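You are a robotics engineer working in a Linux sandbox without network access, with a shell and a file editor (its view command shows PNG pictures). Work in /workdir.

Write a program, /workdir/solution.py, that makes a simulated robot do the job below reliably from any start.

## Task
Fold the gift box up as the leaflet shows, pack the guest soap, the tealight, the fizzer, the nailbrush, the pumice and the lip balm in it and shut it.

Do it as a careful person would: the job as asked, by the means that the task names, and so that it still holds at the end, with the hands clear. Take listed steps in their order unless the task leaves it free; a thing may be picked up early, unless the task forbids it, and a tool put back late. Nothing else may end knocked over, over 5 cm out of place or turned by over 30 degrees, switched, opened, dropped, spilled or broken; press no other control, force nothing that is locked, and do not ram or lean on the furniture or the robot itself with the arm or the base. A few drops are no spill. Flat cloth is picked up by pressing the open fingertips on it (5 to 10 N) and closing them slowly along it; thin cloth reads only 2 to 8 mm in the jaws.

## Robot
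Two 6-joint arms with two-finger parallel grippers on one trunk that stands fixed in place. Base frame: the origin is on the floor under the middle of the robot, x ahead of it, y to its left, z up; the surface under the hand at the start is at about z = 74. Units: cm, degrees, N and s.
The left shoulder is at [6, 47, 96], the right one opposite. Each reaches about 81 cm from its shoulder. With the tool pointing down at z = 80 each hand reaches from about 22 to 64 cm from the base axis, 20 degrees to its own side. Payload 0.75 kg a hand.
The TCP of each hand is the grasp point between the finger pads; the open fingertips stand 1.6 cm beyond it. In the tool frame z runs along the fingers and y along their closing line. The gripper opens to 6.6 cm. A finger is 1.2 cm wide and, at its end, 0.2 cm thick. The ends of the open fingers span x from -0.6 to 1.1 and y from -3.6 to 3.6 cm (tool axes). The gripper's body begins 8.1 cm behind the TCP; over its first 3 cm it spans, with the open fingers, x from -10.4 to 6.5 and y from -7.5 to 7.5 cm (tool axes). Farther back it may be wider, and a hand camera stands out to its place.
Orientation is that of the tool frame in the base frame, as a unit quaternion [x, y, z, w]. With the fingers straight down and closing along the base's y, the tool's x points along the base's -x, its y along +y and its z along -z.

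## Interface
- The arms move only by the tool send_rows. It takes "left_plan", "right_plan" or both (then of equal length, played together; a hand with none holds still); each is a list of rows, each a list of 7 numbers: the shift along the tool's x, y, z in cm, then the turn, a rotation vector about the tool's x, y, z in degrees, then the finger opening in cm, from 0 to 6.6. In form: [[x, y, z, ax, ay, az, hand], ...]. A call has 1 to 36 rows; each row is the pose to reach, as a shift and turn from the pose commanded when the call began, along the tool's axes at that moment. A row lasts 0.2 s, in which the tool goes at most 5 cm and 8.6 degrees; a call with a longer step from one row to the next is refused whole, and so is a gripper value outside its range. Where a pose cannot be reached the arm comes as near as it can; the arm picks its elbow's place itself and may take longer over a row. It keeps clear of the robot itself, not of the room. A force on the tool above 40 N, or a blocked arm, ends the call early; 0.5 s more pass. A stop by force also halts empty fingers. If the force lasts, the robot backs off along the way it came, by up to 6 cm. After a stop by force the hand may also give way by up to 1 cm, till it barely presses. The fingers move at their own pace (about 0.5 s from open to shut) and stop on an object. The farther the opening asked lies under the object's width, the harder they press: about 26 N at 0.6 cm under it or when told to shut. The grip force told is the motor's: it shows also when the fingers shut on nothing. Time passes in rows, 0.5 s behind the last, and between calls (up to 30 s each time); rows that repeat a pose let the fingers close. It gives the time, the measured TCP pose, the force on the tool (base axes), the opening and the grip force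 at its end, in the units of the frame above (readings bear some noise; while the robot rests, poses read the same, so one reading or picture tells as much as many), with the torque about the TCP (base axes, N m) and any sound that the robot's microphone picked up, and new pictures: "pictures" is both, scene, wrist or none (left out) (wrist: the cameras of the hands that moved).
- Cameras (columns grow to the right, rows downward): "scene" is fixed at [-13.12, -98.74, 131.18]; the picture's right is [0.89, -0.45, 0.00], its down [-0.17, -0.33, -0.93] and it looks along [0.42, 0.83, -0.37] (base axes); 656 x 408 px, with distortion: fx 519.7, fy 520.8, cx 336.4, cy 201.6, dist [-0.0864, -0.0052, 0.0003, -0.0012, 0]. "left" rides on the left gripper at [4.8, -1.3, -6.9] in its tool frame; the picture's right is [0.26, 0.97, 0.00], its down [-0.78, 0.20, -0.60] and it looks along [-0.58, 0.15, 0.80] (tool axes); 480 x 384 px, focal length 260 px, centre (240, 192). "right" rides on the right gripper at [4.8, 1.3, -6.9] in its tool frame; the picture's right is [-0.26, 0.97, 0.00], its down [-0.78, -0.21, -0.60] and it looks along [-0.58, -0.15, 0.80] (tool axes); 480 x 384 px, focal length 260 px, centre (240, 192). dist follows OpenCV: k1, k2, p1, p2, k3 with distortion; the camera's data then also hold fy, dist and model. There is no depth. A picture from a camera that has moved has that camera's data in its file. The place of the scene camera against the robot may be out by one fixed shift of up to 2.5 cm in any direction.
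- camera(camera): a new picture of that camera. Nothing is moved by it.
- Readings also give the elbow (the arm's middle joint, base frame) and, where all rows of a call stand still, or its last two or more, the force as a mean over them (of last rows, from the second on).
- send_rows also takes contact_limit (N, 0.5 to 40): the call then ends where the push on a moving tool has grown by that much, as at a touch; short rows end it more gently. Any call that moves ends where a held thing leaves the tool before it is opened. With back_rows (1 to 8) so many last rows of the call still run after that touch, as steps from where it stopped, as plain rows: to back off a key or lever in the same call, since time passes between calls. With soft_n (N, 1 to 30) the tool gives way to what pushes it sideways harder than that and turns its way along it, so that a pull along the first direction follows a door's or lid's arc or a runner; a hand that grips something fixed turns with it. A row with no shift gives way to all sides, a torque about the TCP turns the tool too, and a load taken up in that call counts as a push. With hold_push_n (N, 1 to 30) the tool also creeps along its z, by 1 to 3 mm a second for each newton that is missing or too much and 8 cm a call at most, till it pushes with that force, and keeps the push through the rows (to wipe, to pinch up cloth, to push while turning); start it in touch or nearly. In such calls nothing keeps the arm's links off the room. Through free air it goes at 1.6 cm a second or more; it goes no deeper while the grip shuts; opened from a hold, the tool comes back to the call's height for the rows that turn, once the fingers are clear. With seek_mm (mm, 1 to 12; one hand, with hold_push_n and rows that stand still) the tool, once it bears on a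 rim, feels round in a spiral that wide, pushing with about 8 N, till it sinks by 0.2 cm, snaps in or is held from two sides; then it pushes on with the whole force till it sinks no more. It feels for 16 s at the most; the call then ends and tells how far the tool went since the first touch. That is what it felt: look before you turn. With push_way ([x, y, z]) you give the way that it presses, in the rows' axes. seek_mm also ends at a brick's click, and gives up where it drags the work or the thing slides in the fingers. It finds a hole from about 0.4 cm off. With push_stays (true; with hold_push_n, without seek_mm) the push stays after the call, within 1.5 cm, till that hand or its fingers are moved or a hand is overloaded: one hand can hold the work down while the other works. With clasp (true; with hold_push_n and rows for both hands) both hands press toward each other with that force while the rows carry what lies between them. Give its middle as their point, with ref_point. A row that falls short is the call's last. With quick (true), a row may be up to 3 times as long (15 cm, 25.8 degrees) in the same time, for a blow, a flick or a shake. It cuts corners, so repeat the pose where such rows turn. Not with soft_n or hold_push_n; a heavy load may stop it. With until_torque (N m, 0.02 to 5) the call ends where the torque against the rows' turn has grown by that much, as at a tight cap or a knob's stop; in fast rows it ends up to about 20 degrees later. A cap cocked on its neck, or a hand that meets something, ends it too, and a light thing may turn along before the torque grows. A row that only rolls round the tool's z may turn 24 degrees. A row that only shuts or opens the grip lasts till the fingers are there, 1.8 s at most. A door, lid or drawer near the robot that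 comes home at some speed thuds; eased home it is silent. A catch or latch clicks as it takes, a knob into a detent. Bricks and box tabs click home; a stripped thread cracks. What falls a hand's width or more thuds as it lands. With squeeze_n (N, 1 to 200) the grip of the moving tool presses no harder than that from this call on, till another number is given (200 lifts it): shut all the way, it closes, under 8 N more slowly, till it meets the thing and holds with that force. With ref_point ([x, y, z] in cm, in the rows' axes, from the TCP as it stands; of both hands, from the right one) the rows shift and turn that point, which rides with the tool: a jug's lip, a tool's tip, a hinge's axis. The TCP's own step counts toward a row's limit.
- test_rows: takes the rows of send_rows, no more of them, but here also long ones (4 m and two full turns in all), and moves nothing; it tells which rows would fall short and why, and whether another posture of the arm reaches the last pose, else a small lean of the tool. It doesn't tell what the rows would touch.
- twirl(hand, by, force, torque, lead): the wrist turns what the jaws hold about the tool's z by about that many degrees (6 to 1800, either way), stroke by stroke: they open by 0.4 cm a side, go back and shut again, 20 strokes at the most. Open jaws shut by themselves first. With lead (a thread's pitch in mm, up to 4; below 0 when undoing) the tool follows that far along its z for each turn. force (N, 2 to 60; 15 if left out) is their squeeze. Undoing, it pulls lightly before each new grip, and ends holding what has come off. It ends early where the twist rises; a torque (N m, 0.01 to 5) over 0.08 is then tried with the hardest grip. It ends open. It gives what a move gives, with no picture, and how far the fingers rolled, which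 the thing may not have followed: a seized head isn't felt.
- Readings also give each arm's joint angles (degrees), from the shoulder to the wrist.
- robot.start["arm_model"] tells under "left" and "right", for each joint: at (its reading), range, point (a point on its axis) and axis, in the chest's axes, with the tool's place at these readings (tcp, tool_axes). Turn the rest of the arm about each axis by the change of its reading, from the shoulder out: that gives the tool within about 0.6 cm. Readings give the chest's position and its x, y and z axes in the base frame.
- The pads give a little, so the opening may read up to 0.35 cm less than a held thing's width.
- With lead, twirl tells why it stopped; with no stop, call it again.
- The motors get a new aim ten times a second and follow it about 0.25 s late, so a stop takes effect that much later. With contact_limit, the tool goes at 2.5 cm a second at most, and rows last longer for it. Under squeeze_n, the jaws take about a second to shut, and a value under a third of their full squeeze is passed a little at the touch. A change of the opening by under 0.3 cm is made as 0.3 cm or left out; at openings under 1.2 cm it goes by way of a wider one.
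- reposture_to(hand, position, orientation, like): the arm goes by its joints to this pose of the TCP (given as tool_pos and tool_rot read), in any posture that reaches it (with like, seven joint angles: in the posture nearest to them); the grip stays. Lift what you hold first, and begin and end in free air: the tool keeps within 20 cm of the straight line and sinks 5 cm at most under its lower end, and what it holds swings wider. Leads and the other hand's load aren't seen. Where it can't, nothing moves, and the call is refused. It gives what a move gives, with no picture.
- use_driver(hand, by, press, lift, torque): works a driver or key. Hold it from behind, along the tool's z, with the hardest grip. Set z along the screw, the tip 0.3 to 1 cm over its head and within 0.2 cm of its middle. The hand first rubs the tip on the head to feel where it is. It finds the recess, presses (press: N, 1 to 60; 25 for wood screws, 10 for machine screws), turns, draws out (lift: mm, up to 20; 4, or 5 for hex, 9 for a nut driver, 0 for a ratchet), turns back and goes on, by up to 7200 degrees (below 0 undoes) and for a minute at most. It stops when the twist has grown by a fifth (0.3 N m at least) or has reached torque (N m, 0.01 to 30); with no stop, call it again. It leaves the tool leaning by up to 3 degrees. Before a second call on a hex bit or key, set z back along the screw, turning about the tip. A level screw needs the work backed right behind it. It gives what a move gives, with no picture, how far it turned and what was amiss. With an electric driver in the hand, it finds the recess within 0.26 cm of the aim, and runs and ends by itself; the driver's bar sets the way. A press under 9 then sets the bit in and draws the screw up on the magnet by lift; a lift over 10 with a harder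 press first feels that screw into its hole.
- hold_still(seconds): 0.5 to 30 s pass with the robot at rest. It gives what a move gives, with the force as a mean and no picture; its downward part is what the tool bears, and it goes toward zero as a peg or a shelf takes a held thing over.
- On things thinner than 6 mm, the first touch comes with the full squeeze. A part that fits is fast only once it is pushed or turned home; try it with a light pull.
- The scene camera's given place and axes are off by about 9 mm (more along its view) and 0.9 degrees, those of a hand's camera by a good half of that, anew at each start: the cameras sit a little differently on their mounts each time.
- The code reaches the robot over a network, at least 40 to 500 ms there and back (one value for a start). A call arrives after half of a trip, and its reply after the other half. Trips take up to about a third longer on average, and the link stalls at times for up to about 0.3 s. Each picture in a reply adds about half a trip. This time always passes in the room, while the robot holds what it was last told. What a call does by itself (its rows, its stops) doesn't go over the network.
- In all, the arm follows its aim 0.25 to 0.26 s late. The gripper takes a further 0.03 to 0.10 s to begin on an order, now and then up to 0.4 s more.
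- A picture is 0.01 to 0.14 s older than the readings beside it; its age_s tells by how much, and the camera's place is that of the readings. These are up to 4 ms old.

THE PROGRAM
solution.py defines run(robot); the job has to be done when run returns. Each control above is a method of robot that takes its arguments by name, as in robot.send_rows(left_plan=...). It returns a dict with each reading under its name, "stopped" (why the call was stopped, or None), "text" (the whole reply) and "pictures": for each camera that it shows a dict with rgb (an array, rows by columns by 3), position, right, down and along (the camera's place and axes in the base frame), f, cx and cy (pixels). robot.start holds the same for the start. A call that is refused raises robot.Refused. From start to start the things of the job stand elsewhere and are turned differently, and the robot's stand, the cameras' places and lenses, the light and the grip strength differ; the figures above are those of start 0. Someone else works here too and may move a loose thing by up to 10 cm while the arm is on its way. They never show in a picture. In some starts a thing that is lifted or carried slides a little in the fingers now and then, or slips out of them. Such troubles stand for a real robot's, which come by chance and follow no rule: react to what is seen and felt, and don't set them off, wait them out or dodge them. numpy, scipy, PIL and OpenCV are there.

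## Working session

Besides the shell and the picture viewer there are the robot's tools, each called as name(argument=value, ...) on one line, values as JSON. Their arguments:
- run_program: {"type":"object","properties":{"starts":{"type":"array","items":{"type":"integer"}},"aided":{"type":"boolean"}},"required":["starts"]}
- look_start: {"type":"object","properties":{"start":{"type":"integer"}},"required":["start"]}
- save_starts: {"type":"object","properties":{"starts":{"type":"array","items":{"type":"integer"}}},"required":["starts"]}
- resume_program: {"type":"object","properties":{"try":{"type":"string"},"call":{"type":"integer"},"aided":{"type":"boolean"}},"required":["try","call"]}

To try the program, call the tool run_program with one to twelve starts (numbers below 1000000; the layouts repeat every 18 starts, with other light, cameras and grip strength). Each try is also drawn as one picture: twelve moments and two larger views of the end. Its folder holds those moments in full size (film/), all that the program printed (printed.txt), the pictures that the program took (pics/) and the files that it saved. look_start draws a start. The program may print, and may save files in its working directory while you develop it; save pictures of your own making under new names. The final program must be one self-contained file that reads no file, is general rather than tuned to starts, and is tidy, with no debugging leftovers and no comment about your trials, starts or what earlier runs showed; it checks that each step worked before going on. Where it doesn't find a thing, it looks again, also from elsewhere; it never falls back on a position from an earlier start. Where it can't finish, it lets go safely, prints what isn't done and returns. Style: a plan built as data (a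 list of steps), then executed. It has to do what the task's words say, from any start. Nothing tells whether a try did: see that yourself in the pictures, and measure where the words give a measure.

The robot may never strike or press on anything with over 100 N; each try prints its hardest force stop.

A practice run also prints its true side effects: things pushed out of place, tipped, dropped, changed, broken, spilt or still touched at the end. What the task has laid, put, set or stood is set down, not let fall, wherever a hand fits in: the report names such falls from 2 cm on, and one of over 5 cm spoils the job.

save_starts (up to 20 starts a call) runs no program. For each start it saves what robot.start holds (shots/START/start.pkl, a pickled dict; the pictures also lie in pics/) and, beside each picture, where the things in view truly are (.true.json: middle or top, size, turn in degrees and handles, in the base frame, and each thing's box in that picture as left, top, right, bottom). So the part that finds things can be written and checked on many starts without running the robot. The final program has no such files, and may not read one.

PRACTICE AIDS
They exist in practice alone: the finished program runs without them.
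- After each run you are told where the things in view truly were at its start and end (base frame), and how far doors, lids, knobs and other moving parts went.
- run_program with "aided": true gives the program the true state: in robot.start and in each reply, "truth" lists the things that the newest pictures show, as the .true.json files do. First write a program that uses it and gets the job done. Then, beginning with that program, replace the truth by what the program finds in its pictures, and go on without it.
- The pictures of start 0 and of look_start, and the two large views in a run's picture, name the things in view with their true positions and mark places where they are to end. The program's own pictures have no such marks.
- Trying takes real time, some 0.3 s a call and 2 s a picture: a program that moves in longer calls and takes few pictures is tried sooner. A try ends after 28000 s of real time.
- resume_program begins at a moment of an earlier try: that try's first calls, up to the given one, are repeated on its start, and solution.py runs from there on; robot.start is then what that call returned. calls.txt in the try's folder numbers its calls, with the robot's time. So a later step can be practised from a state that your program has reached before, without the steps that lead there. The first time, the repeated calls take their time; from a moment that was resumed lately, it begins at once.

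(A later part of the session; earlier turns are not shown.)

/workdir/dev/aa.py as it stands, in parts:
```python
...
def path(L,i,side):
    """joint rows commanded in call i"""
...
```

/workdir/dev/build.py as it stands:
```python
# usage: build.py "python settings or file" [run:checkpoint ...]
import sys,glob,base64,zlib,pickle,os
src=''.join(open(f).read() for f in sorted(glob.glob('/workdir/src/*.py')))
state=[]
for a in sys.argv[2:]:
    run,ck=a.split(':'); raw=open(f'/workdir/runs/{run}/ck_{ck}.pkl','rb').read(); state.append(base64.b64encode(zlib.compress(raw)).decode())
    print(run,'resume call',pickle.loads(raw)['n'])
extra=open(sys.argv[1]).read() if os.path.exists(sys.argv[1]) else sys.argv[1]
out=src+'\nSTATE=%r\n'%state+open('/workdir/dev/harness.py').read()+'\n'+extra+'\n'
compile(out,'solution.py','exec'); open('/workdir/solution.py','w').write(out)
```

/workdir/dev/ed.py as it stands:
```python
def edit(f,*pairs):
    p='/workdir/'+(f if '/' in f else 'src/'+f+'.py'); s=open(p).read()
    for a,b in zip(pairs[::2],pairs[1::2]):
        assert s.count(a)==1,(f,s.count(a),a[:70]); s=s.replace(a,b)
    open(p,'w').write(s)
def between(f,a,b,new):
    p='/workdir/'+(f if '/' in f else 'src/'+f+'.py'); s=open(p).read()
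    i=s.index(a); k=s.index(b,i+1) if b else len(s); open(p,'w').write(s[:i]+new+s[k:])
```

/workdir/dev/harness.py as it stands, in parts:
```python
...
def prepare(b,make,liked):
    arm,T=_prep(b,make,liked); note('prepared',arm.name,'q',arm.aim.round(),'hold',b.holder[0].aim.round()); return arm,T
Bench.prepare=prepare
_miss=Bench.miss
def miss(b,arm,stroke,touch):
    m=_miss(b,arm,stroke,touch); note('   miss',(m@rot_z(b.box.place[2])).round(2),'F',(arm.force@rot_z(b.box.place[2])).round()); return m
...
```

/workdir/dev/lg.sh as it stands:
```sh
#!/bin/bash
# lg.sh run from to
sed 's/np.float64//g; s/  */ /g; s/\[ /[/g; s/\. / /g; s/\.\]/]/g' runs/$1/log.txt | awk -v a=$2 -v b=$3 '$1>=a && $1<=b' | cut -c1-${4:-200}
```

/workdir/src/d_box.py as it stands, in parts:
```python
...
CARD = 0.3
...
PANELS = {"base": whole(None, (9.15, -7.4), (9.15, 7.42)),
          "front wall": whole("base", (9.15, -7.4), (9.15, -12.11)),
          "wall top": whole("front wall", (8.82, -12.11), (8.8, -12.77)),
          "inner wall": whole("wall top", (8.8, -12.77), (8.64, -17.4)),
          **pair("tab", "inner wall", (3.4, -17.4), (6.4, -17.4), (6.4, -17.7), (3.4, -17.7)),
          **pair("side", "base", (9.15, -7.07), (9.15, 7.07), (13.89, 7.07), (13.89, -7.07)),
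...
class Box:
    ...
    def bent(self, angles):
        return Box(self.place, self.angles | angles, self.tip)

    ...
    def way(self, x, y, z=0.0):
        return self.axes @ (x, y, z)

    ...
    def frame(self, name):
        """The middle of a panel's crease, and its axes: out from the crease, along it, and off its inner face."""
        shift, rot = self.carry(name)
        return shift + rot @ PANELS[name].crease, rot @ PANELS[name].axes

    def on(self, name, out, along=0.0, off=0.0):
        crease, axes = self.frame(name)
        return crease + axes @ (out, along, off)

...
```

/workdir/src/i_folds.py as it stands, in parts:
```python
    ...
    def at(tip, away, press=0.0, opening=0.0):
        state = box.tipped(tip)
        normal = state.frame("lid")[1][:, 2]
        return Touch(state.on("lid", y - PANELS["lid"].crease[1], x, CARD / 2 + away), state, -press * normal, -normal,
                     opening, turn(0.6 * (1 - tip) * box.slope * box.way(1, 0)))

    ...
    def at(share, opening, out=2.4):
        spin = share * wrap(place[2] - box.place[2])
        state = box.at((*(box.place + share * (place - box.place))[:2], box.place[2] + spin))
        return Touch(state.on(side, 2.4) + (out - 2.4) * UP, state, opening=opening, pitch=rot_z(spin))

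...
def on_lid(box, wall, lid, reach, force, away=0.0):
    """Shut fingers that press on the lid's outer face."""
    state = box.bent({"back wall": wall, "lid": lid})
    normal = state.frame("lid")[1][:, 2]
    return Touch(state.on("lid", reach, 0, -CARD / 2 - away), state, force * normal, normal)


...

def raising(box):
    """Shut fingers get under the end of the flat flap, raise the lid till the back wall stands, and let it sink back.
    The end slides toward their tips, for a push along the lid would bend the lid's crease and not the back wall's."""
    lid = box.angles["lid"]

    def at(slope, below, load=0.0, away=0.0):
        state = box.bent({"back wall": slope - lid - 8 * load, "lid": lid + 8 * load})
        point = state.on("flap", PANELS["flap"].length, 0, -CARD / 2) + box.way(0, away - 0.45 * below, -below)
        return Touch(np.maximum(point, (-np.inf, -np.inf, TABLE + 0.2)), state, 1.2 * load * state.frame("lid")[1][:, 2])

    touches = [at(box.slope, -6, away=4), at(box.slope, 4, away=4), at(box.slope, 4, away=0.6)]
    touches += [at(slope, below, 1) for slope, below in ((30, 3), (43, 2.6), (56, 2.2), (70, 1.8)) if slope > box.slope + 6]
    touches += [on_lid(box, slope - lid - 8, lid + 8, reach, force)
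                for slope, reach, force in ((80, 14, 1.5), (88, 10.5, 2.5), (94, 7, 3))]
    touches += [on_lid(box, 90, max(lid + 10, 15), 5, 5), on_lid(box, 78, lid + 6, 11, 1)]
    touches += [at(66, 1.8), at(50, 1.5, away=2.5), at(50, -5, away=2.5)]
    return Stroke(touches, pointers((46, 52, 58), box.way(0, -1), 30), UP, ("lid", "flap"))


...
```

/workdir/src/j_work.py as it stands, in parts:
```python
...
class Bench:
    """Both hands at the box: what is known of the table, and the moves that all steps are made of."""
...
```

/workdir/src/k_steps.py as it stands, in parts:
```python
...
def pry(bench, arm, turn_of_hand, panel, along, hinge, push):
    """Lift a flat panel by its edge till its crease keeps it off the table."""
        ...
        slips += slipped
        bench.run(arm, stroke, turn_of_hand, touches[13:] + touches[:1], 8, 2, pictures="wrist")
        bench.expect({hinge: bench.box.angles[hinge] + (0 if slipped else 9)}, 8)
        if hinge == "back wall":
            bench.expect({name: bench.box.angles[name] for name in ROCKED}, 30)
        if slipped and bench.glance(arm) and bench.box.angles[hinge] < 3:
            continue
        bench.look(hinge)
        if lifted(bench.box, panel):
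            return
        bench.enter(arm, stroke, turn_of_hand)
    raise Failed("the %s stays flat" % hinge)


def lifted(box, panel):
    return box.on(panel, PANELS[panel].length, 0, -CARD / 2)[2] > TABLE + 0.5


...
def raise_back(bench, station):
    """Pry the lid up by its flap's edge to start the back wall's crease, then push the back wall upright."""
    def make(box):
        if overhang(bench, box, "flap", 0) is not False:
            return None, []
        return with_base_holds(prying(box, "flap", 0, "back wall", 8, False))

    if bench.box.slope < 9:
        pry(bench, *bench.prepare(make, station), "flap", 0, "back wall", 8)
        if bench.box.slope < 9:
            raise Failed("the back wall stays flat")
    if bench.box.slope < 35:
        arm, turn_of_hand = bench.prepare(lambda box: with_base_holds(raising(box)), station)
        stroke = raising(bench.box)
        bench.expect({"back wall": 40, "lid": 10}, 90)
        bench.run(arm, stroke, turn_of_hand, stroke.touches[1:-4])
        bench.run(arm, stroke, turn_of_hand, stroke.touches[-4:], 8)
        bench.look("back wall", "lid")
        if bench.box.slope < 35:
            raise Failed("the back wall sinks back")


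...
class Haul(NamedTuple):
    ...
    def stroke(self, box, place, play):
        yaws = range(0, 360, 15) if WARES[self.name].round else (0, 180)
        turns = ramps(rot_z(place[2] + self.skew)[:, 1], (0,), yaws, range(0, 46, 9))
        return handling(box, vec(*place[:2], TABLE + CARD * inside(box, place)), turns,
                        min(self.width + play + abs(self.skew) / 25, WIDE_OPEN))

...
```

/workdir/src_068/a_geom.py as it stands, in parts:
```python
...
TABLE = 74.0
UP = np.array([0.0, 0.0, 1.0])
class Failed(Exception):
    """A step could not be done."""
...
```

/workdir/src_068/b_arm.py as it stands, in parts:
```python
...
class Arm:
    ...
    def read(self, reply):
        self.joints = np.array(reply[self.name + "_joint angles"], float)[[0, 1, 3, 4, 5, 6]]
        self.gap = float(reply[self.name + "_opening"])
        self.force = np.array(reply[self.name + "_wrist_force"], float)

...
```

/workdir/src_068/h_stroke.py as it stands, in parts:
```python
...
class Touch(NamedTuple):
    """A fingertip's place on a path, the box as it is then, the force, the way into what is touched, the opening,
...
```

```bash
cd /workdir; python - <<'E'
import sys; sys.path.insert(0,'dev')
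from ed import *
between('i_folds','    def at(slope, below, load=0.0, away=0.0):','    touches += [on_lid(box, slope - lid - 8','''    def at(slope, below, load=0.0, away=0.0):
        state = box.bent({"back wall": slope - lid - 8 * load, "lid": lid + 8 * load})
        end = state.on("flap", PANELS["flap"].length, 0, -CARD / 2)
        return Touch(end + box.way(0, away + 0.6 - 0.7 * below, -below), state, 1.2 * load * state.frame("lid")[1][:, 2])

    first = np.clip(rise(box, "flap") - 0.1, 1, 3.5)
    touches = [at(box.slope, first, away=3)]
    touches = [touches[0]._replace(point=touches[0].point + 8 * UP), *touches, at(box.slope, first, away=-0.2)]
    touches += [at(slope, np.interp(slope, (box.slope, 70), (first, 1.8)), 1) for slope in (18, 30, 43, 56, 70)
                if slope > box.slope + 6]
''')
edit('i_folds','''def raising(box):''','''def rise(box, panel):
    """How far a panel's end is off the table."""
    return box.on(panel, PANELS[panel].length, 0, -CARD / 2)[2] - TABLE


def raising(box):''')
edit('k_steps','''def lifted(box, panel):
    return box.on(panel, PANELS[panel].length, 0, -CARD / 2)[2] > TABLE + 0.5
''','''def lifted(box, panel, hinge=None):
    return rise(box, panel) > (1.5 if hinge == "back wall" else 0.5)
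''','''        if lifted(bench.box, panel):
            return
        bench.enter''','''        if lifted(bench.box, panel, hinge):
            return
        bench.enter''','''    if bench.box.slope < 9:
        pry(bench, *bench.prepare(make, station), "flap", 0, "back wall", 8)
        if bench.box.slope < 9:
            raise Failed("the back wall stays flat")
''','''    if not lifted(bench.box, "flap", "back wall"):
        pry(bench, *bench.prepare(make, station), "flap", 0, "back wall", 8)
''')
s=open('dev/harness.py').read()
s=s.replace("_miss=Bench.miss\n","""_run=Bench.run; SPLIT=False
def run_(b,arm,stroke,T,touches,speed=5.0,rest=1,**o):
    if SPLIT and STEP in SPY and not arm.steady and not (b.holder and b.holder[0] is arm) and (SPLIT is True or stroke.touches[0].opening<1):
        for t in touches[:-1]: _run(b,arm,stroke,T,[t],speed,0,**o)
        touches=touches[-1:]
    return _run(b,arm,stroke,T,touches,speed,rest,**o)
Bench.run=run_
_miss=Bench.miss
""")
open('dev/harness.py','w').write(s)
E
python dev/build.py "STEPS=1; SPY=(7,); SPLIT=1; TRIES=3" 067_start92:7
```

```text
067_start92 resume call 209
```

resume_program(try="067_start92", call=209, aided=true)

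```text
start 92: the program ran to its end; ended at 650 s after 50 calls; force stops 0; side effects: none; picture: runs/073_start92/film.png
truly, at the start (base frame, cm): gift box middle [44.0, -4.9, 74.1], turned 172.0 degrees; guest soap middle [44.0, 30.3, 74.9], turned -146.0 degrees; gift box inside top [44.0, -5.1, 74.3], turned 172.0 degrees; tealight middle [43.7, 20.1, 74.8], turned 145.0 degrees; fizzer middle [55.6, 30.8, 74.9], turned -121.0 degrees; nailbrush middle [61.4, -27.0, 74.9], turned 167.0 degrees; pumice middle [54.0, -47.4, 74.9], turned -47.0 degrees; lip balm middle [44.1, -40.2, 74.9], turned 29.0 degrees; gift box lid middle [41.4, -23.8, 74.1], turned to 0.0 degrees (shut 90.0, open 0.0); gift box lid flap middle [40.1, -32.5, 74.1], turned to 0.0 degrees (shut 90.0, open 0.0); gift box right lid wing middle [31.0, -22.6, 74.1], turned to 0.0 degrees (shut 90.0, open 0.0); gift box back wall middle [42.7, -14.6, 74.1], turned to -0.0 degrees (shut 90.0, open 0.0); gift box left lid wing middle [51.7, -25.5, 74.1], turned to 0.0 degrees (shut 90.0, open 0.0); gift box right back ear middle [31.3, -12.9, 74.1], turned to 0.0 degrees (shut 90.0, open 0.0); gift box left back ear middle [54.1, -16.1, 74.1], turned to 0.0 degrees (shut 90.0, open 0.0); gift box right front ear middle [34.0, 6.6, 74.1], turned to -0.0 degrees (shut 90.0, open 0.0)
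truly, at the end (base frame, cm): gift box middle [40.1, -1.0, 74.1], turned 179.0 degrees; guest soap middle [44.0, 30.3, 74.9], turned -146.0 degrees; tealight middle [43.7, 20.1, 74.8], turned 145.0 degrees; fizzer middle [55.6, 30.8, 74.9], turned -121.0 degrees; nailbrush middle [61.4, -27.0, 74.9], turned 167.0 degrees; pumice middle [54.0, -47.4, 74.9], turned -47.0 degrees; lip balm middle [44.1, -40.2, 74.9], turned 29.0 degrees; gift box lid flap middle [39.7, -20.4, 88.8], turned to 1.4 degrees (shut 90.0, open 0.0); gift box lid middle [39.8, -16.3, 81.1], turned to 52.1 degrees (shut 90.0, open 0.0); gift box left lid wing middle [50.3, -16.7, 81.3], turned to 0.0 degrees (shut 90.0, open 0.0); gift box right lid wing middle [29.3, -16.2, 81.3], turned to 0.3 degrees (shut 90.0, open 0.0); gift box back wall middle [39.9, -10.7, 74.6], turned to 9.9 degrees (shut 90.0, open 0.0); gift box right back ear middle [33.5, -8.0, 76.4], turned to 88.7 degrees (shut 90.0, open 0.0); gift box front wall middle [40.3, 6.4, 76.5], turned to 89.5 degrees (shut 90.0, open 0.0); gift box inner wall middle [40.3, 5.7, 76.6], turned to 98.2 degrees (shut 90.0, open 0.0)
truly, parts that move: gift box lid turns from 90 (shut) to 0 (open) degrees: 0 at the start, 0 to 111.9 on the way, 52.1 at the end; gift box lid flap turns from 90 (shut) to 0 (open) degrees: 0 at the start, 0 to 3.9 on the way, 1.4 at the end; gift box right lid wing turns from 90 (shut) to 0 (open) degrees: 0 at the start, 0 to 0.3 on the way, 0.3 at the end; gift box back wall turns from 90 (shut) to 0 (open) degrees: -0 at the start, -0 to 28 on the way, 9.9 at the end; gift box left lid wing turns from 90 (shut) to 0 (open) degrees: 0 at the start, 0 to 0 on the way, 0 at the end; gift box right back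 ear turns from 90 (shut) to 0 (open) degrees: 0 at the start, 0 to 88.8 on the way, 88.7 at the end; gift box left back ear turns from 90 (shut) to 0 (open) degrees: 0 at the start, 0 to 84.7 on the way, 83.6 at the end; gift box right front ear turns from 90 (shut) to 0 (open) degrees: -0 at the start, -0 to 89.6 on the way, 89.6 at the end
reached step 8, call 259, t 649, real 283
```

```bash
cd /workdir; dev/lg.sh 073_start92 217 300 200
```

```text
217 523 spy box [40.1 -0.4 179.4] l [0 -2.3 0.6] F[5 -8 28] r [-1.4 29.9 35.2] F[-3 -1 -2]
218 524 spy box [40.1 -0.4 179.4] l [0.1 -2.3 0.6] F[7 -12 22] r [-1.4 29.9 35.2] F[-3 -2 -1]
219 526 spy box [40.1 -0.4 179.4] l [0 -2.3 0.6] F[7 -12 22] r [0.3 27.7 10.1] F[-1 -2 4]
219 526 glance r #1 [(1.0)] err [0 -0.1 -0.1] | BAD WT 90/81 IW 89/98
219 526 prepared right q [24 16 110 10 54 26] hold [51 48 83 14 34 -131]
220 529 spy box [40.1 -0.4 179.4] l [0 -2.3 0.5] F[6 -10 22] r [0.4 28.1 0.6] F[3 1 22]
220 529 miss [0.32 0.15 0.28] F [3 1 22]
221 531 spy box [40.1 -0.4 179.4] l [-0 -2.3 0.6] F[6 -10 22] r [0.4 28.1 0.6] F[4 1 20]
221 531 miss [0.38 0.2 0 ] F [4 1 20]
222 534 spy box [40.1 -0.5 179.4] l [-0 -2.3 0.6] F[5 -12 20] r [0.4 26.6 0.7] F[1 10 -2]
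222 534 miss [0.33 0.03 0.12] F [1 10 -2]
223 542 spy lid=14 LF=4 box [40.2 -0.5 179.4] l [0.1 -2.3 0.5] F[2 -11 19] r [0.4 25.4 8.7] F[3 10 -3]
224 550 spy lid=7 box [40.2 -0.5 179.4] l [0.1 -2.2 0.6] F[2 -10 19] r [1.1 19.7 16.3] F[-1 2 -5]
225 553 spy box [40.2 -0.5 179.4] l [0.1 -2.2 0.6] F[2 -9 19] r [1.2 17.8 18.3] F[3 2 -4]
225 553 miss [1 -1.55 0.15] F [3 2 -4]
226 557 spy LF=1 box [40.2 -0.6 179.4] l [0 -2.3 0.6] F[6 -8 21] r [0.2 27.9 10.4] F[7 5 -0]
226 557 glance r #2 [(1.0)] BW=2~3 lid=4~3 err [0 0 0.1] | BAD WT 90/81 IW 89/98
227 560 spy lid=1 box [40.2 -0.6 179.4] l [0 -2.3 0.6] F[4 -6 20] r [0.3 27.7 0.6] F[4 3 15]
227 560 miss [0.4 0.02 -0.1 ] F [4 3 15]
228 563 spy lid=2 box [40.2 -0.6 179.4] l [-0 -2.3 0.5] F[-0 -9 20] r [0.2 26.5 0.6] F[4 13 -0]
228 563 miss [0.27 0.11 0.14] F [4 13 -0]
229 571 spy lid=23 box [40.2 -0.6 179.4] l [0 -2.2 0.5] F[2 -10 20] r [0.7 23.1 8.7] F[-1 3 -6]
230 579 spy BW=19 LS=91 lid=36 LF=2 box [40.2 -0.7 179.4] l [0 -2.2 0.6] F[0 -7 19] r [1.2 18 15.3] F[1 3 -5]
231 582 spy BW=22 LBE=85 lid=40 box [40.2 -0.7 179.4] l [0 -2.2 0.6] F[2 -9 19] r [1.3 16 16.8] F[7 6 -1]
231 582 miss [1.27 -1.61 -0.52] F [7 6 -1]
232 586 spy BW=6 LBE=84 LF=1 box [40.2 -0.7 179.4] l [0 -2.2 0.6] F[1 -3 18] r [-0.1 27.6 10.5] F[7 4 0]
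232 586 glance r #3 [(1.0)] BW=8~3 lid=13~3 err [0.2 0 -0.1] | BAD WT 90/81 IW 89/98
233 589 spy lid=16 box [40.2 -0.7 179.4] l [0 -2.2 0.6] F[0 -2 18] r [4.8 18 26.3] F[-0 -1 -5]
233 589 glance r* #4 [(0.95)] BW=5~2 err [-0.2 0.1 -0 ] | BAD WT 90/81 IW 89/98
234 590 spy box [40.2 -0.7 179.4] l [0 -2.2 0.6] F[1 -3 18] r [-1.9 30.2 35 ] F[-0 -1 -4]
235 594 spy box [40.2 -0.7 179.4] l [0.1 -2.4 8.4] F[0 -0 -6] r [-1.9 30.2 35.1] F[-1 -2 -4]
236 599 spy box [40.2 -0.7 179.4] l [-2.9 -1.2 9.5] F[4 -9 1] r [-1.9 30.2 35.2] F[-1 -2 -2]
236 599 glance l #5 [(1.0)] err [0 0.3 0.2] | BAD WT 90/81 IW 89/98
237 602 spy box [40.2 -0.7 179.4] l [0.1 -2.1 1.2] F[-1 2 3] r [-1.9 30.2 35.3] F[-2 -2 -2]
238 604 spy box [40.2 -0.7 179.4] l [0.1 -2.2 0.6] F[6 -8 17] r [-1.9 30.2 35.3] F[-1 -1 -1]
239 606 spy box [40.2 -0.7 179.4] l [0.1 -2.2 0.5] F[5 -7 26] r [-1.9 30.2 35.3] F[-2 -1 -1]
240 607 spy box [40.2 -0.7 179.4] l [0.1 -2.2 0.6] F[7 -7 22] r [-1.9 30.3 35.3] F[-2 -1 -1]
241 612 spy box [40.3 -0.8 179.4] l [0.1 -2.3 0.6] F[4 -3 20] r [0.4 30.1 10.3] F[-2 -1 3]
241 612 glance r #6 [(0.65)] err [-0 0.4 -0.3] | BAD WT 90/81 IW 89/98
241 612 prepared right q [-1 18 124 64 59 91] hold [57 49 82 -14 34 140]
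242 614 spy box [40.3 -0.8 179.4] l [0.2 -2.3 0.5] F[3 -4 21] r [0.1 29.8 2.7] F[4 2 4]
243 616 spy lid=17 box [40.3 -0.8 179.4] l [0.2 -2.3 0.5] F[4 -4 20] r [0.1 26.7 2.6] F[6 3 4]
244 618 spy lid=23 RFE=90 box [40.3 -0.8 179.4] l [0.1 -2.3 0.6] F[4 -4 21] r [0.2 25.5 6.9] F[-4 1 -7]
245 620 spy BW=17 lid=31 box [40.3 -0.8 179.4] l [0.1 -2.3 0.6] F[4 -4 20] r [0.1 23.1 11.7] F[0 2 -6]
246 622 spy BW=23 LS=90 lid=39 LF=2 box [40.3 -0.8 179.4] l [0.1 -2.3 0.6] F[5 -8 20] r [0.2 19.8 15.6] F[-0 1 -7]
247 624 spy BW=28 lid=50 box [40.3 -0.8 179.4] l [0.1 -2.3 0.6] F[4 -7 21] r [0.2 15.6 18.8] F[-0 1 -7]
248 625 spy lid=61 box [40.3 -0.8 179.4] l [0.1 -2.2 0.6] F[6 -6 21] r [0.2 12.4 17.8] F[7 6 1]
249 627 spy BW=20 lid=82 box [40.3 -0.8 179.4] l [0.1 -2.2 0.6] F[1 -3 19] r [0.3 9.4 15.2] F[7 5 3]
250 628 spy BW=23 lid=90 box [40.3 -0.8 179.4] l [0.1 -2.2 0.6] F[2 -2 19] r [0.4 8.1 11.8] F[6 6 4]
251 630 spy BW=22 lid=112 box [40.3 -0.8 179.4] l [0.1 -2.2 0.6] F[1 -4 18] r [0.6 4.9 9.5] F[5 6 4]
252 632 spy BW=18 lid=92 LF=1 box [40.3 -0.8 179.4] l [0.1 -2.3 0.6] F[1 -1 21] r [0.4 7 15.6] F[-7 -5 -4]
253 634 spy BW=13 lid=63 box [40.3 -0.8 179.4] l [0.1 -2.3 0.5] F[3 -3 22] r [0.2 16.6 18.6] F[-8 -4 -3]
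254 636 spy BW=10 lid=53 box [40.3 -0.8 179.4] l [0.1 -2.3 0.5] F[6 -9 21] r [0.3 24.2 15.2] F[-1 -2 3]
255 638 spy box [40.3 -0.8 179.4] l [0.1 -2.3 0.6] F[6 -9 20] r [0.2 28.9 22 ] F[2 -1 -5]
256 640 spy box [40.3 -0.8 179.4] l [0.1 -2.3 0.6] F[6 -8 21] r [5.8 17.8 23 ] F[-7 -4 -0]
256 640 glance r* #7 [(0.87)] BW=12~2 lid=51~2 err [0 0 -0.4] | BAD WT 90/81 IW 89/98
257 644 spy box [40.3 -0.8 179.4] l [0.1 -2.2 0.5] F[6 -7 20] r [-1.9 29.3 34.6] F[7 3 -3]
258 647 spy lid=52 box [40.4 -1 179.4] l [0.3 -2.7 8.3] F[2 0 -5] r [-1.8 29.2 34.6] F[7 3 -5]
259 649 spy box [40.4 -1 179.4] l [-0.4 -31.7 34.6] F[-8 4 5] r [-1.9 29.1 34.7] F[5 1 -4]
```

```bash
cd /workdir; diff src_068/j_work.py src/j_work.py; diff src_068/f_track.py src/f_track.py; diff src_068/d_box.py src/d_box.py | head -70; for f in a_geom b_arm c_hands e_view g_survey g_table h_stroke; do cmp src_068/$f.py src/$f.py; done; grep -n "def match_box" -A32 src/g_survey.py; cat src/c_hands.py | sed -n 1,125p
```

```text
7a8
> ROCKED = {"back wall": 4.5, "lid": 3.0}
115a117,121
>         if self.holder and self.box.tip:
>             with suppress(Failed, self.hands.robot.Refused):
>                 self.withdraw(self.hands.other(self.holder[0]))
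>                 self.let_go()
>             self.box = self.box.tipped(0)
258c264,265
<         self.run(arm, hold, turn_of_hand, touches[1:2] * 2 + touches[-2:-1], 10)
---
>         self.holder, self.box = (arm, hold._replace(touches=[*touches, press]), turn_of_hand), self.box.tipped(press.box.tip)
>         self.run(arm, hold, turn_of_hand, touches[1:2] + touches[1:-1], 6 if self.box.tip else 10)
262,263c269
<         self.holder = arm, hold._replace(touches=[*touches, press]), turn_of_hand
<         arm.steady, arm.drag = True, np.zeros(6)
---
>         self.holder[1].touches[-1], arm.steady, arm.drag = press, True, np.zeros(6)
264a271
>         self.doubts |= ROCKED if self.box.tip else {}
267a275
>         self.depth = dict.fromkeys(self.hands.arms, 0.0)
269c277
<             arm, hold, turn_of_hand = self.holder
---
>             (arm, hold, turn_of_hand), tipped = self.holder, self.box.tip
271,273c279,283
<             arm.steady, self.holder = False, None
<             self.run(arm, hold, turn_of_hand, [hold.touches[-2], hold.touches[-3], hold.touches[1]], 8, 0)
<         self.depth = dict.fromkeys(self.hands.arms, 0.0)
---
>             arm.steady, self.holder, self.box = False, None, self.box.tipped(0)
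>             self.run(arm, hold, turn_of_hand, hold.touches[-2:0:-1], 6 if tipped else 8, 0)
>             if tipped:
>                 self.doubts |= ROCKED
>                 self.look()
133c133
<         return (Box(x[:3], box.angles | dict(zip(free, x[6:]))),
---
>         return (Box(x[:3], box.angles | dict(zip(free, x[6:])), box.tip),
65a66,72
> def hinged(shift, rot, name, angle):
>     """A shift and turn, with a turn about a panel's crease on the flat blank put before them."""
>     panel = PANELS[name]
>     bend = turn(angle * vec(panel.axes[1, 0], -panel.axes[0, 0], 0))
>     return shift + rot @ (panel.crease - bend @ panel.crease), rot @ bend
> 
> 
67c74,75
<     """Where the box lies (x, y and turn) and how far each crease is bent."""
---
>     """Where the box lies (x, y and turn), how far each crease is bent, and how far it is tipped back:
>     from 0, on its base, to 1, with its lid flat on the table."""
69c77
<     def __init__(self, place, angles=None):
---
>     def __init__(self, place, angles=None, tip=0.0):
72c80,86
<         self.carried = {"base": (vec(place[0], place[1], TABLE), rot_z(place[2]))}
---
>         self.tip = tip
>         self.slope = self.angles["back wall"] + self.angles["lid"]
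>         base = self.origin, self.axes = vec(place[0], place[1], TABLE), rot_z(place[2])
>         if tip:
>             back = min(tip * self.slope, self.angles["back wall"])
>             base = hinged(*hinged(*base, "lid", back - tip * self.slope), "back wall", -back)
>         self.carried = {"base": base}
75c89
<         return Box(self.place, self.angles | angles)
---
>         return Box(self.place, self.angles | angles, self.tip)
78c92,95
<         return Box(place, self.angles)
---
>         return Box(place, self.angles, self.tip)
> 
>     def tipped(self, tip):
>         return Box(self.place, self.angles, tip)
81c98
<         return self.carried["base"][0] + self.way(x, y, z)
---
>         return self.origin + self.way(x, y, z)
84c101
<         return self.carried["base"][1] @ (x, y, z)
---
>         return self.axes @ (x, y, z)
89,92c106
<             panel = PANELS[name]
<             shift, rot = self.carry(panel.parent)
<             bend = turn(self.angles[name] * vec(panel.axes[1, 0], -panel.axes[0, 0], 0))
<             self.carried[name] = shift + rot @ (panel.crease - bend @ panel.crease), rot @ bend
---
>             self.carried[name] = hinged(*self.carry(PANELS[name].parent), name, self.angles[name])

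HAND_CORNERS = np.array([(x, y, z) for x, y in ((-10.8, 2.5), (-10.8, -2.5), (6.1, 2.5), (6.1, -2.5), (-2, 7.5), (2, 7.5),
                                                (-2, -7.5), (2, -7.5)) for z in (-9.7, -13)] + [(0, 3.5, 0), (0, -3.5, 0)])


def between(a, b, count):
    """Poses from just after a up to b, along a straight line."""
    spin = turn_vector(a[1].T @ b[1])
    return [(a[0] + (b[0] - a[0]) * t, a[1] @ turn(spin * t)) for t in np.arange(1, count + 1) / count]


class Hands:
    """Plays paths of both arms as rows and keeps the last reply."""

    def __init__(self, robot):
        self.robot = robot
        self.reply = robot.start
        self.clicks = 0
        self.left, self.right = self.arms = [Arm(name, robot.start) for name in ("left", "right")]

    def other(self, arm):
        return self.left if arm is self.right else self.right

    def take(self, reply):
        self.reply = reply
        self.clicks += reply["text"].count("click")
        for arm in self.arms:
            arm.read(reply)

    def anchor(self, arm):
        """Make the arm's command known by giving it outright; where that is refused, it waits for freer air."""
        if arm.known:
            return
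        tcp, rot = arm.order(arm.aim)
        like = np.insert(arm.aim, 2, 0)
        with suppress(self.robot.Refused):
            self.take(self.robot.reposture_to(hand=arm.name, position=tcp.tolist(), like=like.tolist(),
                                              orientation=Rotation.from_matrix(rot).as_quat().tolist()))
            arm.known = True

    def line(self, arm, poses, speed, start=None):
        """Rows (readings, opening) through poses (tip, axes[, opening]) at a speed in cm a second."""
        rows = []
        last, opening = (arm.goal, arm.opening) if start is None else (arm.pose(start[0]), start[1])
        for pose in poses:
            count = int(np.ceil(max(np.linalg.norm(pose[0] - last[0]) / min(0.2 * speed, 2.5),
                                    np.linalg.norm(turn_vector(last[1].T @ pose[1])) / 5, 1) - 1e-6))
            steps = between(last, pose, count)
            q, margin = arm.reach([s[0] for s in steps], [s[1] for s in steps])
            if margin.min() < -4:
                raise Failed("the %s arm can't reach %s" % (arm.name, np.round(pose[0], 1)))
            openings = np.linspace(opening, pose[2] if len(pose) > 2 else opening, count + 1)[1:]
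            rows += zip(q, openings)
            last, opening = pose, openings[-1]
        return rows

    def swing(self, arm, q, opening, above=TABLE + 7):
        """Rows that take the joints evenly to these readings, with the shoulder raised to stay above a height."""
        begin = arm.aim

        def lowest(joints):
            tip, rot = arm.pose(joints)
            return tip[2] + (HAND_CORNERS @ rot[2]).min()

        def course(t, lift):
            return begin + (q - begin) * t - vec(0, lift * np.sin(np.pi * t), 0, 0, 0, 0)

        times = np.linspace(0, 1, 9)
        above = min(above, lowest(begin), lowest(q)) - 0.1
        lift = next((k for k in range(0, 30, 2) if all(lowest(course(t, k)) > above for t in times)), 30)
        poses = [arm.nominal(course(t, lift))[:2] for t in times]
        pace = max(max(np.linalg.norm(b[0] - a[0]) / 4.5, np.linalg.norm(turn_vector(a[1].T @ b[1])) / 13)
                   for a, b in zip(poses, poses[1:]))
        count = int(np.ceil(max(8 * pace, np.abs(q - begin).max() / 14, 1)))
        return [(course(t, lift), opening) for t in np.arange(1, count + 1) / count]

    def follow(self, arm, course, opening):
        """Rows along a course of joint readings, as few as the pace allows."""
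        poses = [arm.nominal(q)[:2] for q in course]
        pace = max(max(np.linalg.norm(b[0] - a[0]) / 4.5, np.linalg.norm(turn_vector(a[1].T @ b[1])) / 13)
                   for a, b in zip(poses, poses[1:]))
        count = int(np.ceil(max((len(course) - 1) * pace, np.abs(course[-1] - course[0]).max() / 14, 1)))
        times, known = np.arange(1, count + 1) / count, np.linspace(0, 1, len(course))
        return [(np.array([np.interp(t, known, joint) for joint in np.transpose(course)]), opening) for t in times]

    def play(self, plans, rest=0, **options):
        """Play the rows of one or both arms together; rest adds still rows. Says whether all were played."""
        plans = {arm: rows for arm, rows in plans.items() if rows}
        if not plans:
            return True
        length = max(map(len, plans.values())) + rest
        plans = {arm: rows + rows[-1:] * (length - len(rows)) for arm, rows in plans.items()}
        pictures = options.pop("pictures", None)
        for first in range(0, length, 36):
            call = dict(options)
            if pictures and first + 36 >= length:
                call["pictures"] = pictures
            for arm, rows in plans.items():
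                last = tcp, rot = arm.command
                call[arm.name + "_plan"] = plan = []
                for q, opening in rows[first:first + 36]:
                    now = arm.order(q)
                    if (np.linalg.norm(now[0] - last[0]) > 4.9
                            or np.linalg.norm(turn_vector(last[1].T @ now[1])) > 8.4):
                        call["quick"] = True
                    plan.append([*map(float, rot.T @ (now[0] - tcp)), *map(float, turn_vector(rot.T @ now[1])),
                                 float(np.clip(opening, 0, WIDE_OPEN))])
                    last, arm.opening = now, opening
            self.take(self.robot.send_rows(**call))
            if self.reply["stopped"] or "out of reach" in self.reply["text"]:
                for arm in self.arms if self.reply["stopped"] else plans:
                    arm.take_up()
                return False
        return True

    def move(self, arm, poses, speed=8.0, **options):
        return self.play({arm: self.line(arm, poses, speed)}, **options)

    def view(self, arm):
        """What the arm's camera sees now."""
        picture = self.reply.get("pictures", {}).get(arm.name)
        if picture is None:
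            picture = self.robot.camera(camera=arm.name)["pictures"][arm.name]
        return View(picture, arm)
```

```bash
cd /workdir; grep -n "def match_box" -A36 src/*.py | cut -d- -f3- | head -60; cat src/b_arm.py; sed -n 238,278p src_068/j_work.py
```

```text
src/e_view.py:101:def match_box(evidence, box, eye, shift, spin):
    """The place, within a shift and a spin of its own, where the box as seen from an eye best covers a card map."""
    best = -np.inf, None
    for angle in box.place[2] + np.arange(-spin, spin + 0.1, 3):
        mask = np.zeros((65, 65), np.uint8)
        turned = box.at((*box.place[:2], angle))
        for name in PANELS:
            sight = turned.corners(name) - eye
            shadow = eye + sight * (TABLE - eye[2]) / np.minimum(sight[:, 2:], -1)
            cells = (shadow[:, :2] - box.place[:2] + 32)[:, ::-1]
            cv2.fillConvexPoly(mask, np.round(cells * 16).astype(np.int32), 255, cv2.LINE_AA, 4)
        score = cv2.matchTemplate(evidence, cv2.erode(mask, np.ones((2, 2))) / np.float32(255), cv2.TM_CCORR)
        x, y = np.meshgrid(*(np.arange(n) + 31.5 + c for n, c in zip(score.shape, GRID_CORNER)), indexing="ij")
        away = np.hypot(x - box.place[0], y - box.place[1]) / shift
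        score = np.where(away > 1, -np.inf, score - 4 * away ** 2 - 4 * ((angle - box.place[2]) / spin) ** 2)
        k = np.unravel_index(score.argmax(), score.shape)
        if score[k] > best[0]:
            best = score[k], vec(x[k], y[k], wrap(angle))
    return best[1]


LOOKS = np.array([leaning(azimuth, lean, roll) for lean in (8, 22, 36, 50) for azimuth in range(0, 360, 30)
                  for roll in range(-180, 180, 20)])


def in_sight(places, axes, targets):
    """Which targets a hand's camera at each of some poses sees past its open fingers."""
    local = (targets - places[:, None]) @ axes
    u, v = np.moveaxis(local[..., :2] / np.maximum(local[..., 2:], 1e-2), -1, 0)
    return (np.abs(u) < 0.85) & (v > -0.68) & (v < np.where(np.abs(u) < 0.25, 0.6, -0.28))


def vantages(arm, other, targets, blocks, ranges):
    """Free postures from which an arm's camera looks down at some targets, its places, and the targets it sees."""
    place, axes = arm.mount()
    sight = np.concatenate([LOOKS @ axes @ unit((0, v, 1)) for v in (-0.45, 0.0)])
    steep = sight[:, 2] < -0.8

# ---------------------------------------------------------------- the arms

UPPER_ARM = vec(6, 0, 30)
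FOREARM = 30.0
WRIST_TO_TCP = 20.0
TIP = vec(0.4, 0, 1.6)
WIDE_OPEN = 6.6
JOINT_RANGE = np.array([[-170, 170], [-100, 68], [19, 172], [-168, 168], [10, 120], [-168, 168]])
JOINT_FRICTION = vec(0.27, 0.74, 0.48, 0.25, 0.13, 0.35)
JOINT_SAG = vec(0, 1.6, 0.53, 0.48, 0.3, 0)
JOINT_GIVE = vec(0.85, 0.25, 0.15, 0.5, 0.25, 1.0)
# Joint offsets, shift and tilt of the shoulder, shift and turn of the camera on its mount.
CALIBRATION_SPREAD = vec(1.5, 1.5, 1.5, 4, 3, 4, 0.8, 0.8, 0.8, 0.5, 0.5, 0.5, 0.5, 0.6, 0.4, 0.4, 0.4)


class Arm:
    """An arm's kinematics, its calibration and what it was last told. Poses are those of the fingertips."""

    def __init__(self, name, reply):
        self.name = name
        self.sign = 1 if name == "right" else -1
        self.shoulder = vec(6, -47 * self.sign, 96)
        self.calibration = np.zeros(len(CALIBRATION_SPREAD))
        self.opening = WIDE_OPEN
        self.steady = False
        self.read(reply)
        self.take_up()

    def read(self, reply):
        self.joints = np.array(reply[self.name + "_joint angles"], float)[[0, 1, 3, 4, 5, 6]]
        self.gap = float(reply[self.name + "_opening"])
        self.force = np.array(reply[self.name + "_wrist_force"], float)

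    def take_up(self):
        """Go on from the readings, where the command is not known."""
        self.aim = self.joints.copy()
        self.drag = np.zeros(6)
        self.command = self.nominal(self.joints - self.sag(self.joints))[:2]
        self.known = False

    def nominal(self, q):
        """TCP, tool axes, elbow and wrist of the ideal arm."""
        upper = rot_z(self.sign * q[0]) @ rot_y(q[1])
        elbow = self.shoulder + upper @ UPPER_ARM
        fore = upper @ rot_y(q[2])
        wrist = elbow + FOREARM * fore[:, 2]
        rot = fore @ rot_z(self.sign * q[3]) @ rot_y(q[4]) @ rot_z(self.sign * q[5])
        return wrist + WRIST_TO_TCP * rot[:, 2], rot, elbow, wrist

    def pose(self, q=None, calibration=None):
        """Where the fingertips truly are at these readings."""
        c = self.calibration if calibration is None else calibration
        tcp, rot, _, _ = self.nominal((self.joints if q is None else q) + c[:6])
        tilt = turn((c[9], c[10], 0))
        return self.shoulder + c[6:9] + tilt @ (tcp + rot @ TIP - self.shoulder), tilt @ rot

    @property
    def goal(self):
        return self.pose(self.aim)

    def mount(self, calibration=None):
        """The camera's place and axes, from the fingertips."""
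        c = self.calibration if calibration is None else calibration
        s = self.sign
        axes = np.array([[-0.2565 * s, -0.775, -0.5775], [0.9665, -0.2058 * s, -0.1531 * s], [0, -0.5975, 0.8019]])
        return vec(4.8, 1.3 * s, -6.9) - TIP + c[11:14], turn(c[14:17]) @ axes

    def camera(self, q, calibration=None):
        tip, rot = self.pose(q, calibration)
        place, axes = self.mount(calibration)
        return tip + rot @ place, rot @ axes

    def reach(self, tips, rots):
        """The readings at which the fingertips have these poses, and how far inside its range each lies."""
        c = self.calibration
        tilt = turn((c[9], c[10], 0))
        rots = tilt.T @ np.asarray(rots)
        wrist = (np.asarray(tips) - self.shoulder - c[6:9]) @ tilt - rots @ (TIP + WRIST_TO_TCP * UP)
        upper = np.linalg.norm(UPPER_ARM)
        crank = np.arctan2(UPPER_ARM[0], UPPER_ARM[2])
        stretch = (np.sum(wrist ** 2, -1) - upper ** 2 - FOREARM ** 2) / (2 * upper * FOREARM)
        bend = np.arccos(np.clip(stretch, -1, 1))
        azimuth = np.arctan2(wrist[..., 1], wrist[..., 0])
        rise = (np.arctan2(np.hypot(wrist[..., 0], wrist[..., 1]), wrist[..., 2])
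                - np.arctan2(FOREARM * np.sin(bend), upper + FOREARM * np.cos(bend)))
        ca, sa, cp, sp = np.cos(azimuth), np.sin(azimuth), np.cos(rise + bend), np.sin(rise + bend)
        fore = np.stack([np.stack([ca * cp, sa * cp, -sp], -1), np.stack([-sa, ca, 0 * ca], -1),
                         np.stack([ca * sp, sa * sp, cp], -1)], -2)
        m = fore @ rots
        q = np.degrees(np.stack([self.sign * azimuth, rise - crank, bend + crank,
                                 self.sign * np.arctan2(m[..., 1, 2], m[..., 0, 2]),
                                 np.arccos(np.clip(m[..., 2, 2], -1, 1)),
                                 self.sign * np.arctan2(m[..., 2, 1], -m[..., 2, 0])], -1)) - c[:6]
        margin = np.minimum(q - JOINT_RANGE[:, 0], JOINT_RANGE[:, 1] - q).min(-1)
        return q, margin - 100 * np.maximum(stretch - 1, 0)

    def sag(self, q):
        """How far the weight of the arm turns each joint past its command."""
        _, rot, elbow, wrist = self.nominal(q)
        base = rot_z(self.sign * q[0])
        fore = base @ rot_y(q[1] + q[2])
        hand = 9 * rot[:, 2]

        def moment(axis, lever):
            return lever[0] * axis[1] - lever[1] * axis[0]

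        beyond_elbow = 1.3 * (wrist - elbow) + 0.9 * hand
        return JOINT_SAG * vec(0, moment(base[:, 1], 2.1 * (elbow - self.shoulder) + beyond_elbow) / 100,
                               moment(base[:, 1], beyond_elbow) / 50,
                               self.sign * moment(fore[:, 2], hand) / 9,
                               moment((fore @ rot_z(self.sign * q[3]))[:, 1], hand) / 9, 0)

    def pressing(self, tip, rot, force):
        """The pose to aim at so that the soft arm bears on what it touches here with this force."""
        q = self.reach(tip, rot)[0]
        return self.pose(q + self.give(q) @ force)

    def give(self, q):
        """How far each joint yields to a newton along each axis at the fingertips."""
        levers = np.array([self.pose(q + step)[0] for step in 0.01 * np.eye(6)]) - self.pose(q)[0]
        return JOINT_GIVE[:, None] * levers / np.radians(0.01) / 100

    def softness(self):
        """How far the fingertips now yield to a newton along each axis."""
        return np.column_stack([self.pose(self.joints + step)[0] - self.pose()[0] for step in self.give(self.joints).T])

    def order(self, q):
        """Aim at these readings: the command makes up for sag and for friction the way each joint turns."""
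        if not self.steady:
            self.drag = np.clip(self.drag + (q - self.aim) / (0.3 * JOINT_FRICTION), -1, 1)
        self.aim = q
        self.command = self.nominal(q - self.sag(q) + JOINT_FRICTION * self.drag)[:2]
        return self.command

            if k >= len(touches) - 1 and lag < 0.25:
                break

    def run_both(self, workers, pairs):
        """Play pairs of touches with both arms, each with its stroke and its hand's turn."""
        plans = {arm: [(arm.aim, 0)] for arm, _, _ in workers}
        for pair in pairs:
            for (arm, stroke, turn_of_hand), touch in zip(workers, pair):
                end = arm.reach(*self.aim(arm, stroke, turn_of_hand, touch)[:2])[0]
                plans[arm] += [(q, 0) for q in np.linspace(plans[arm][-1][0], end, 4)[1:]]
        self.play(plans, 1)

    def enter(self, arm, stroke, turn_of_hand, **options):
        first = stroke.touches[0]
        self.travel(arm, arm.reach(*stroke.pose(first, turn_of_hand))[0], first.opening, **options)

    def put_hold(self, arm, hold, turn_of_hand):
        """Press on the box where it now lies, as hard as the hold asks or as the force reading leaves room for."""
        shift = self.box.point(0, 0) - hold.touches[0].box.point(0, 0)
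        *touches, press = (touch._replace(point=touch.point + shift) for touch in hold.touches)
        self.run(arm, hold, turn_of_hand, touches[1:2] * 2 + touches[-2:-1], 10)
        self.run(arm, hold, turn_of_hand, [touches[-1], press.harder(-8)], 3)
        press = press.harder(np.clip((MOST_HOLD - np.linalg.norm(arm.force)) / 1.25, 3, 8) - 8)
        self.run(arm, hold, turn_of_hand, [press], 3)
        self.holder = arm, hold._replace(touches=[*touches, press]), turn_of_hand
        arm.steady, arm.drag = True, np.zeros(6)
        self.run(arm, hold, turn_of_hand, [press], rest=0)

    def let_go(self):
        """The holding hand leaves the box."""
        if self.holder:
            arm, hold, turn_of_hand = self.holder
            self.park(self.hands.other(arm))
            arm.steady, self.holder = False, None
            self.run(arm, hold, turn_of_hand, [hold.touches[-2], hold.touches[-3], hold.touches[1]], 8, 0)
        self.depth = dict.fromkeys(self.hands.arms, 0.0)

    # ------------------------------------------------------------ bringing the box to where the hands can work

    def can_go(self, place):
        """Whether the box stays on the table and off the other things, at a place and on its way there."""
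```

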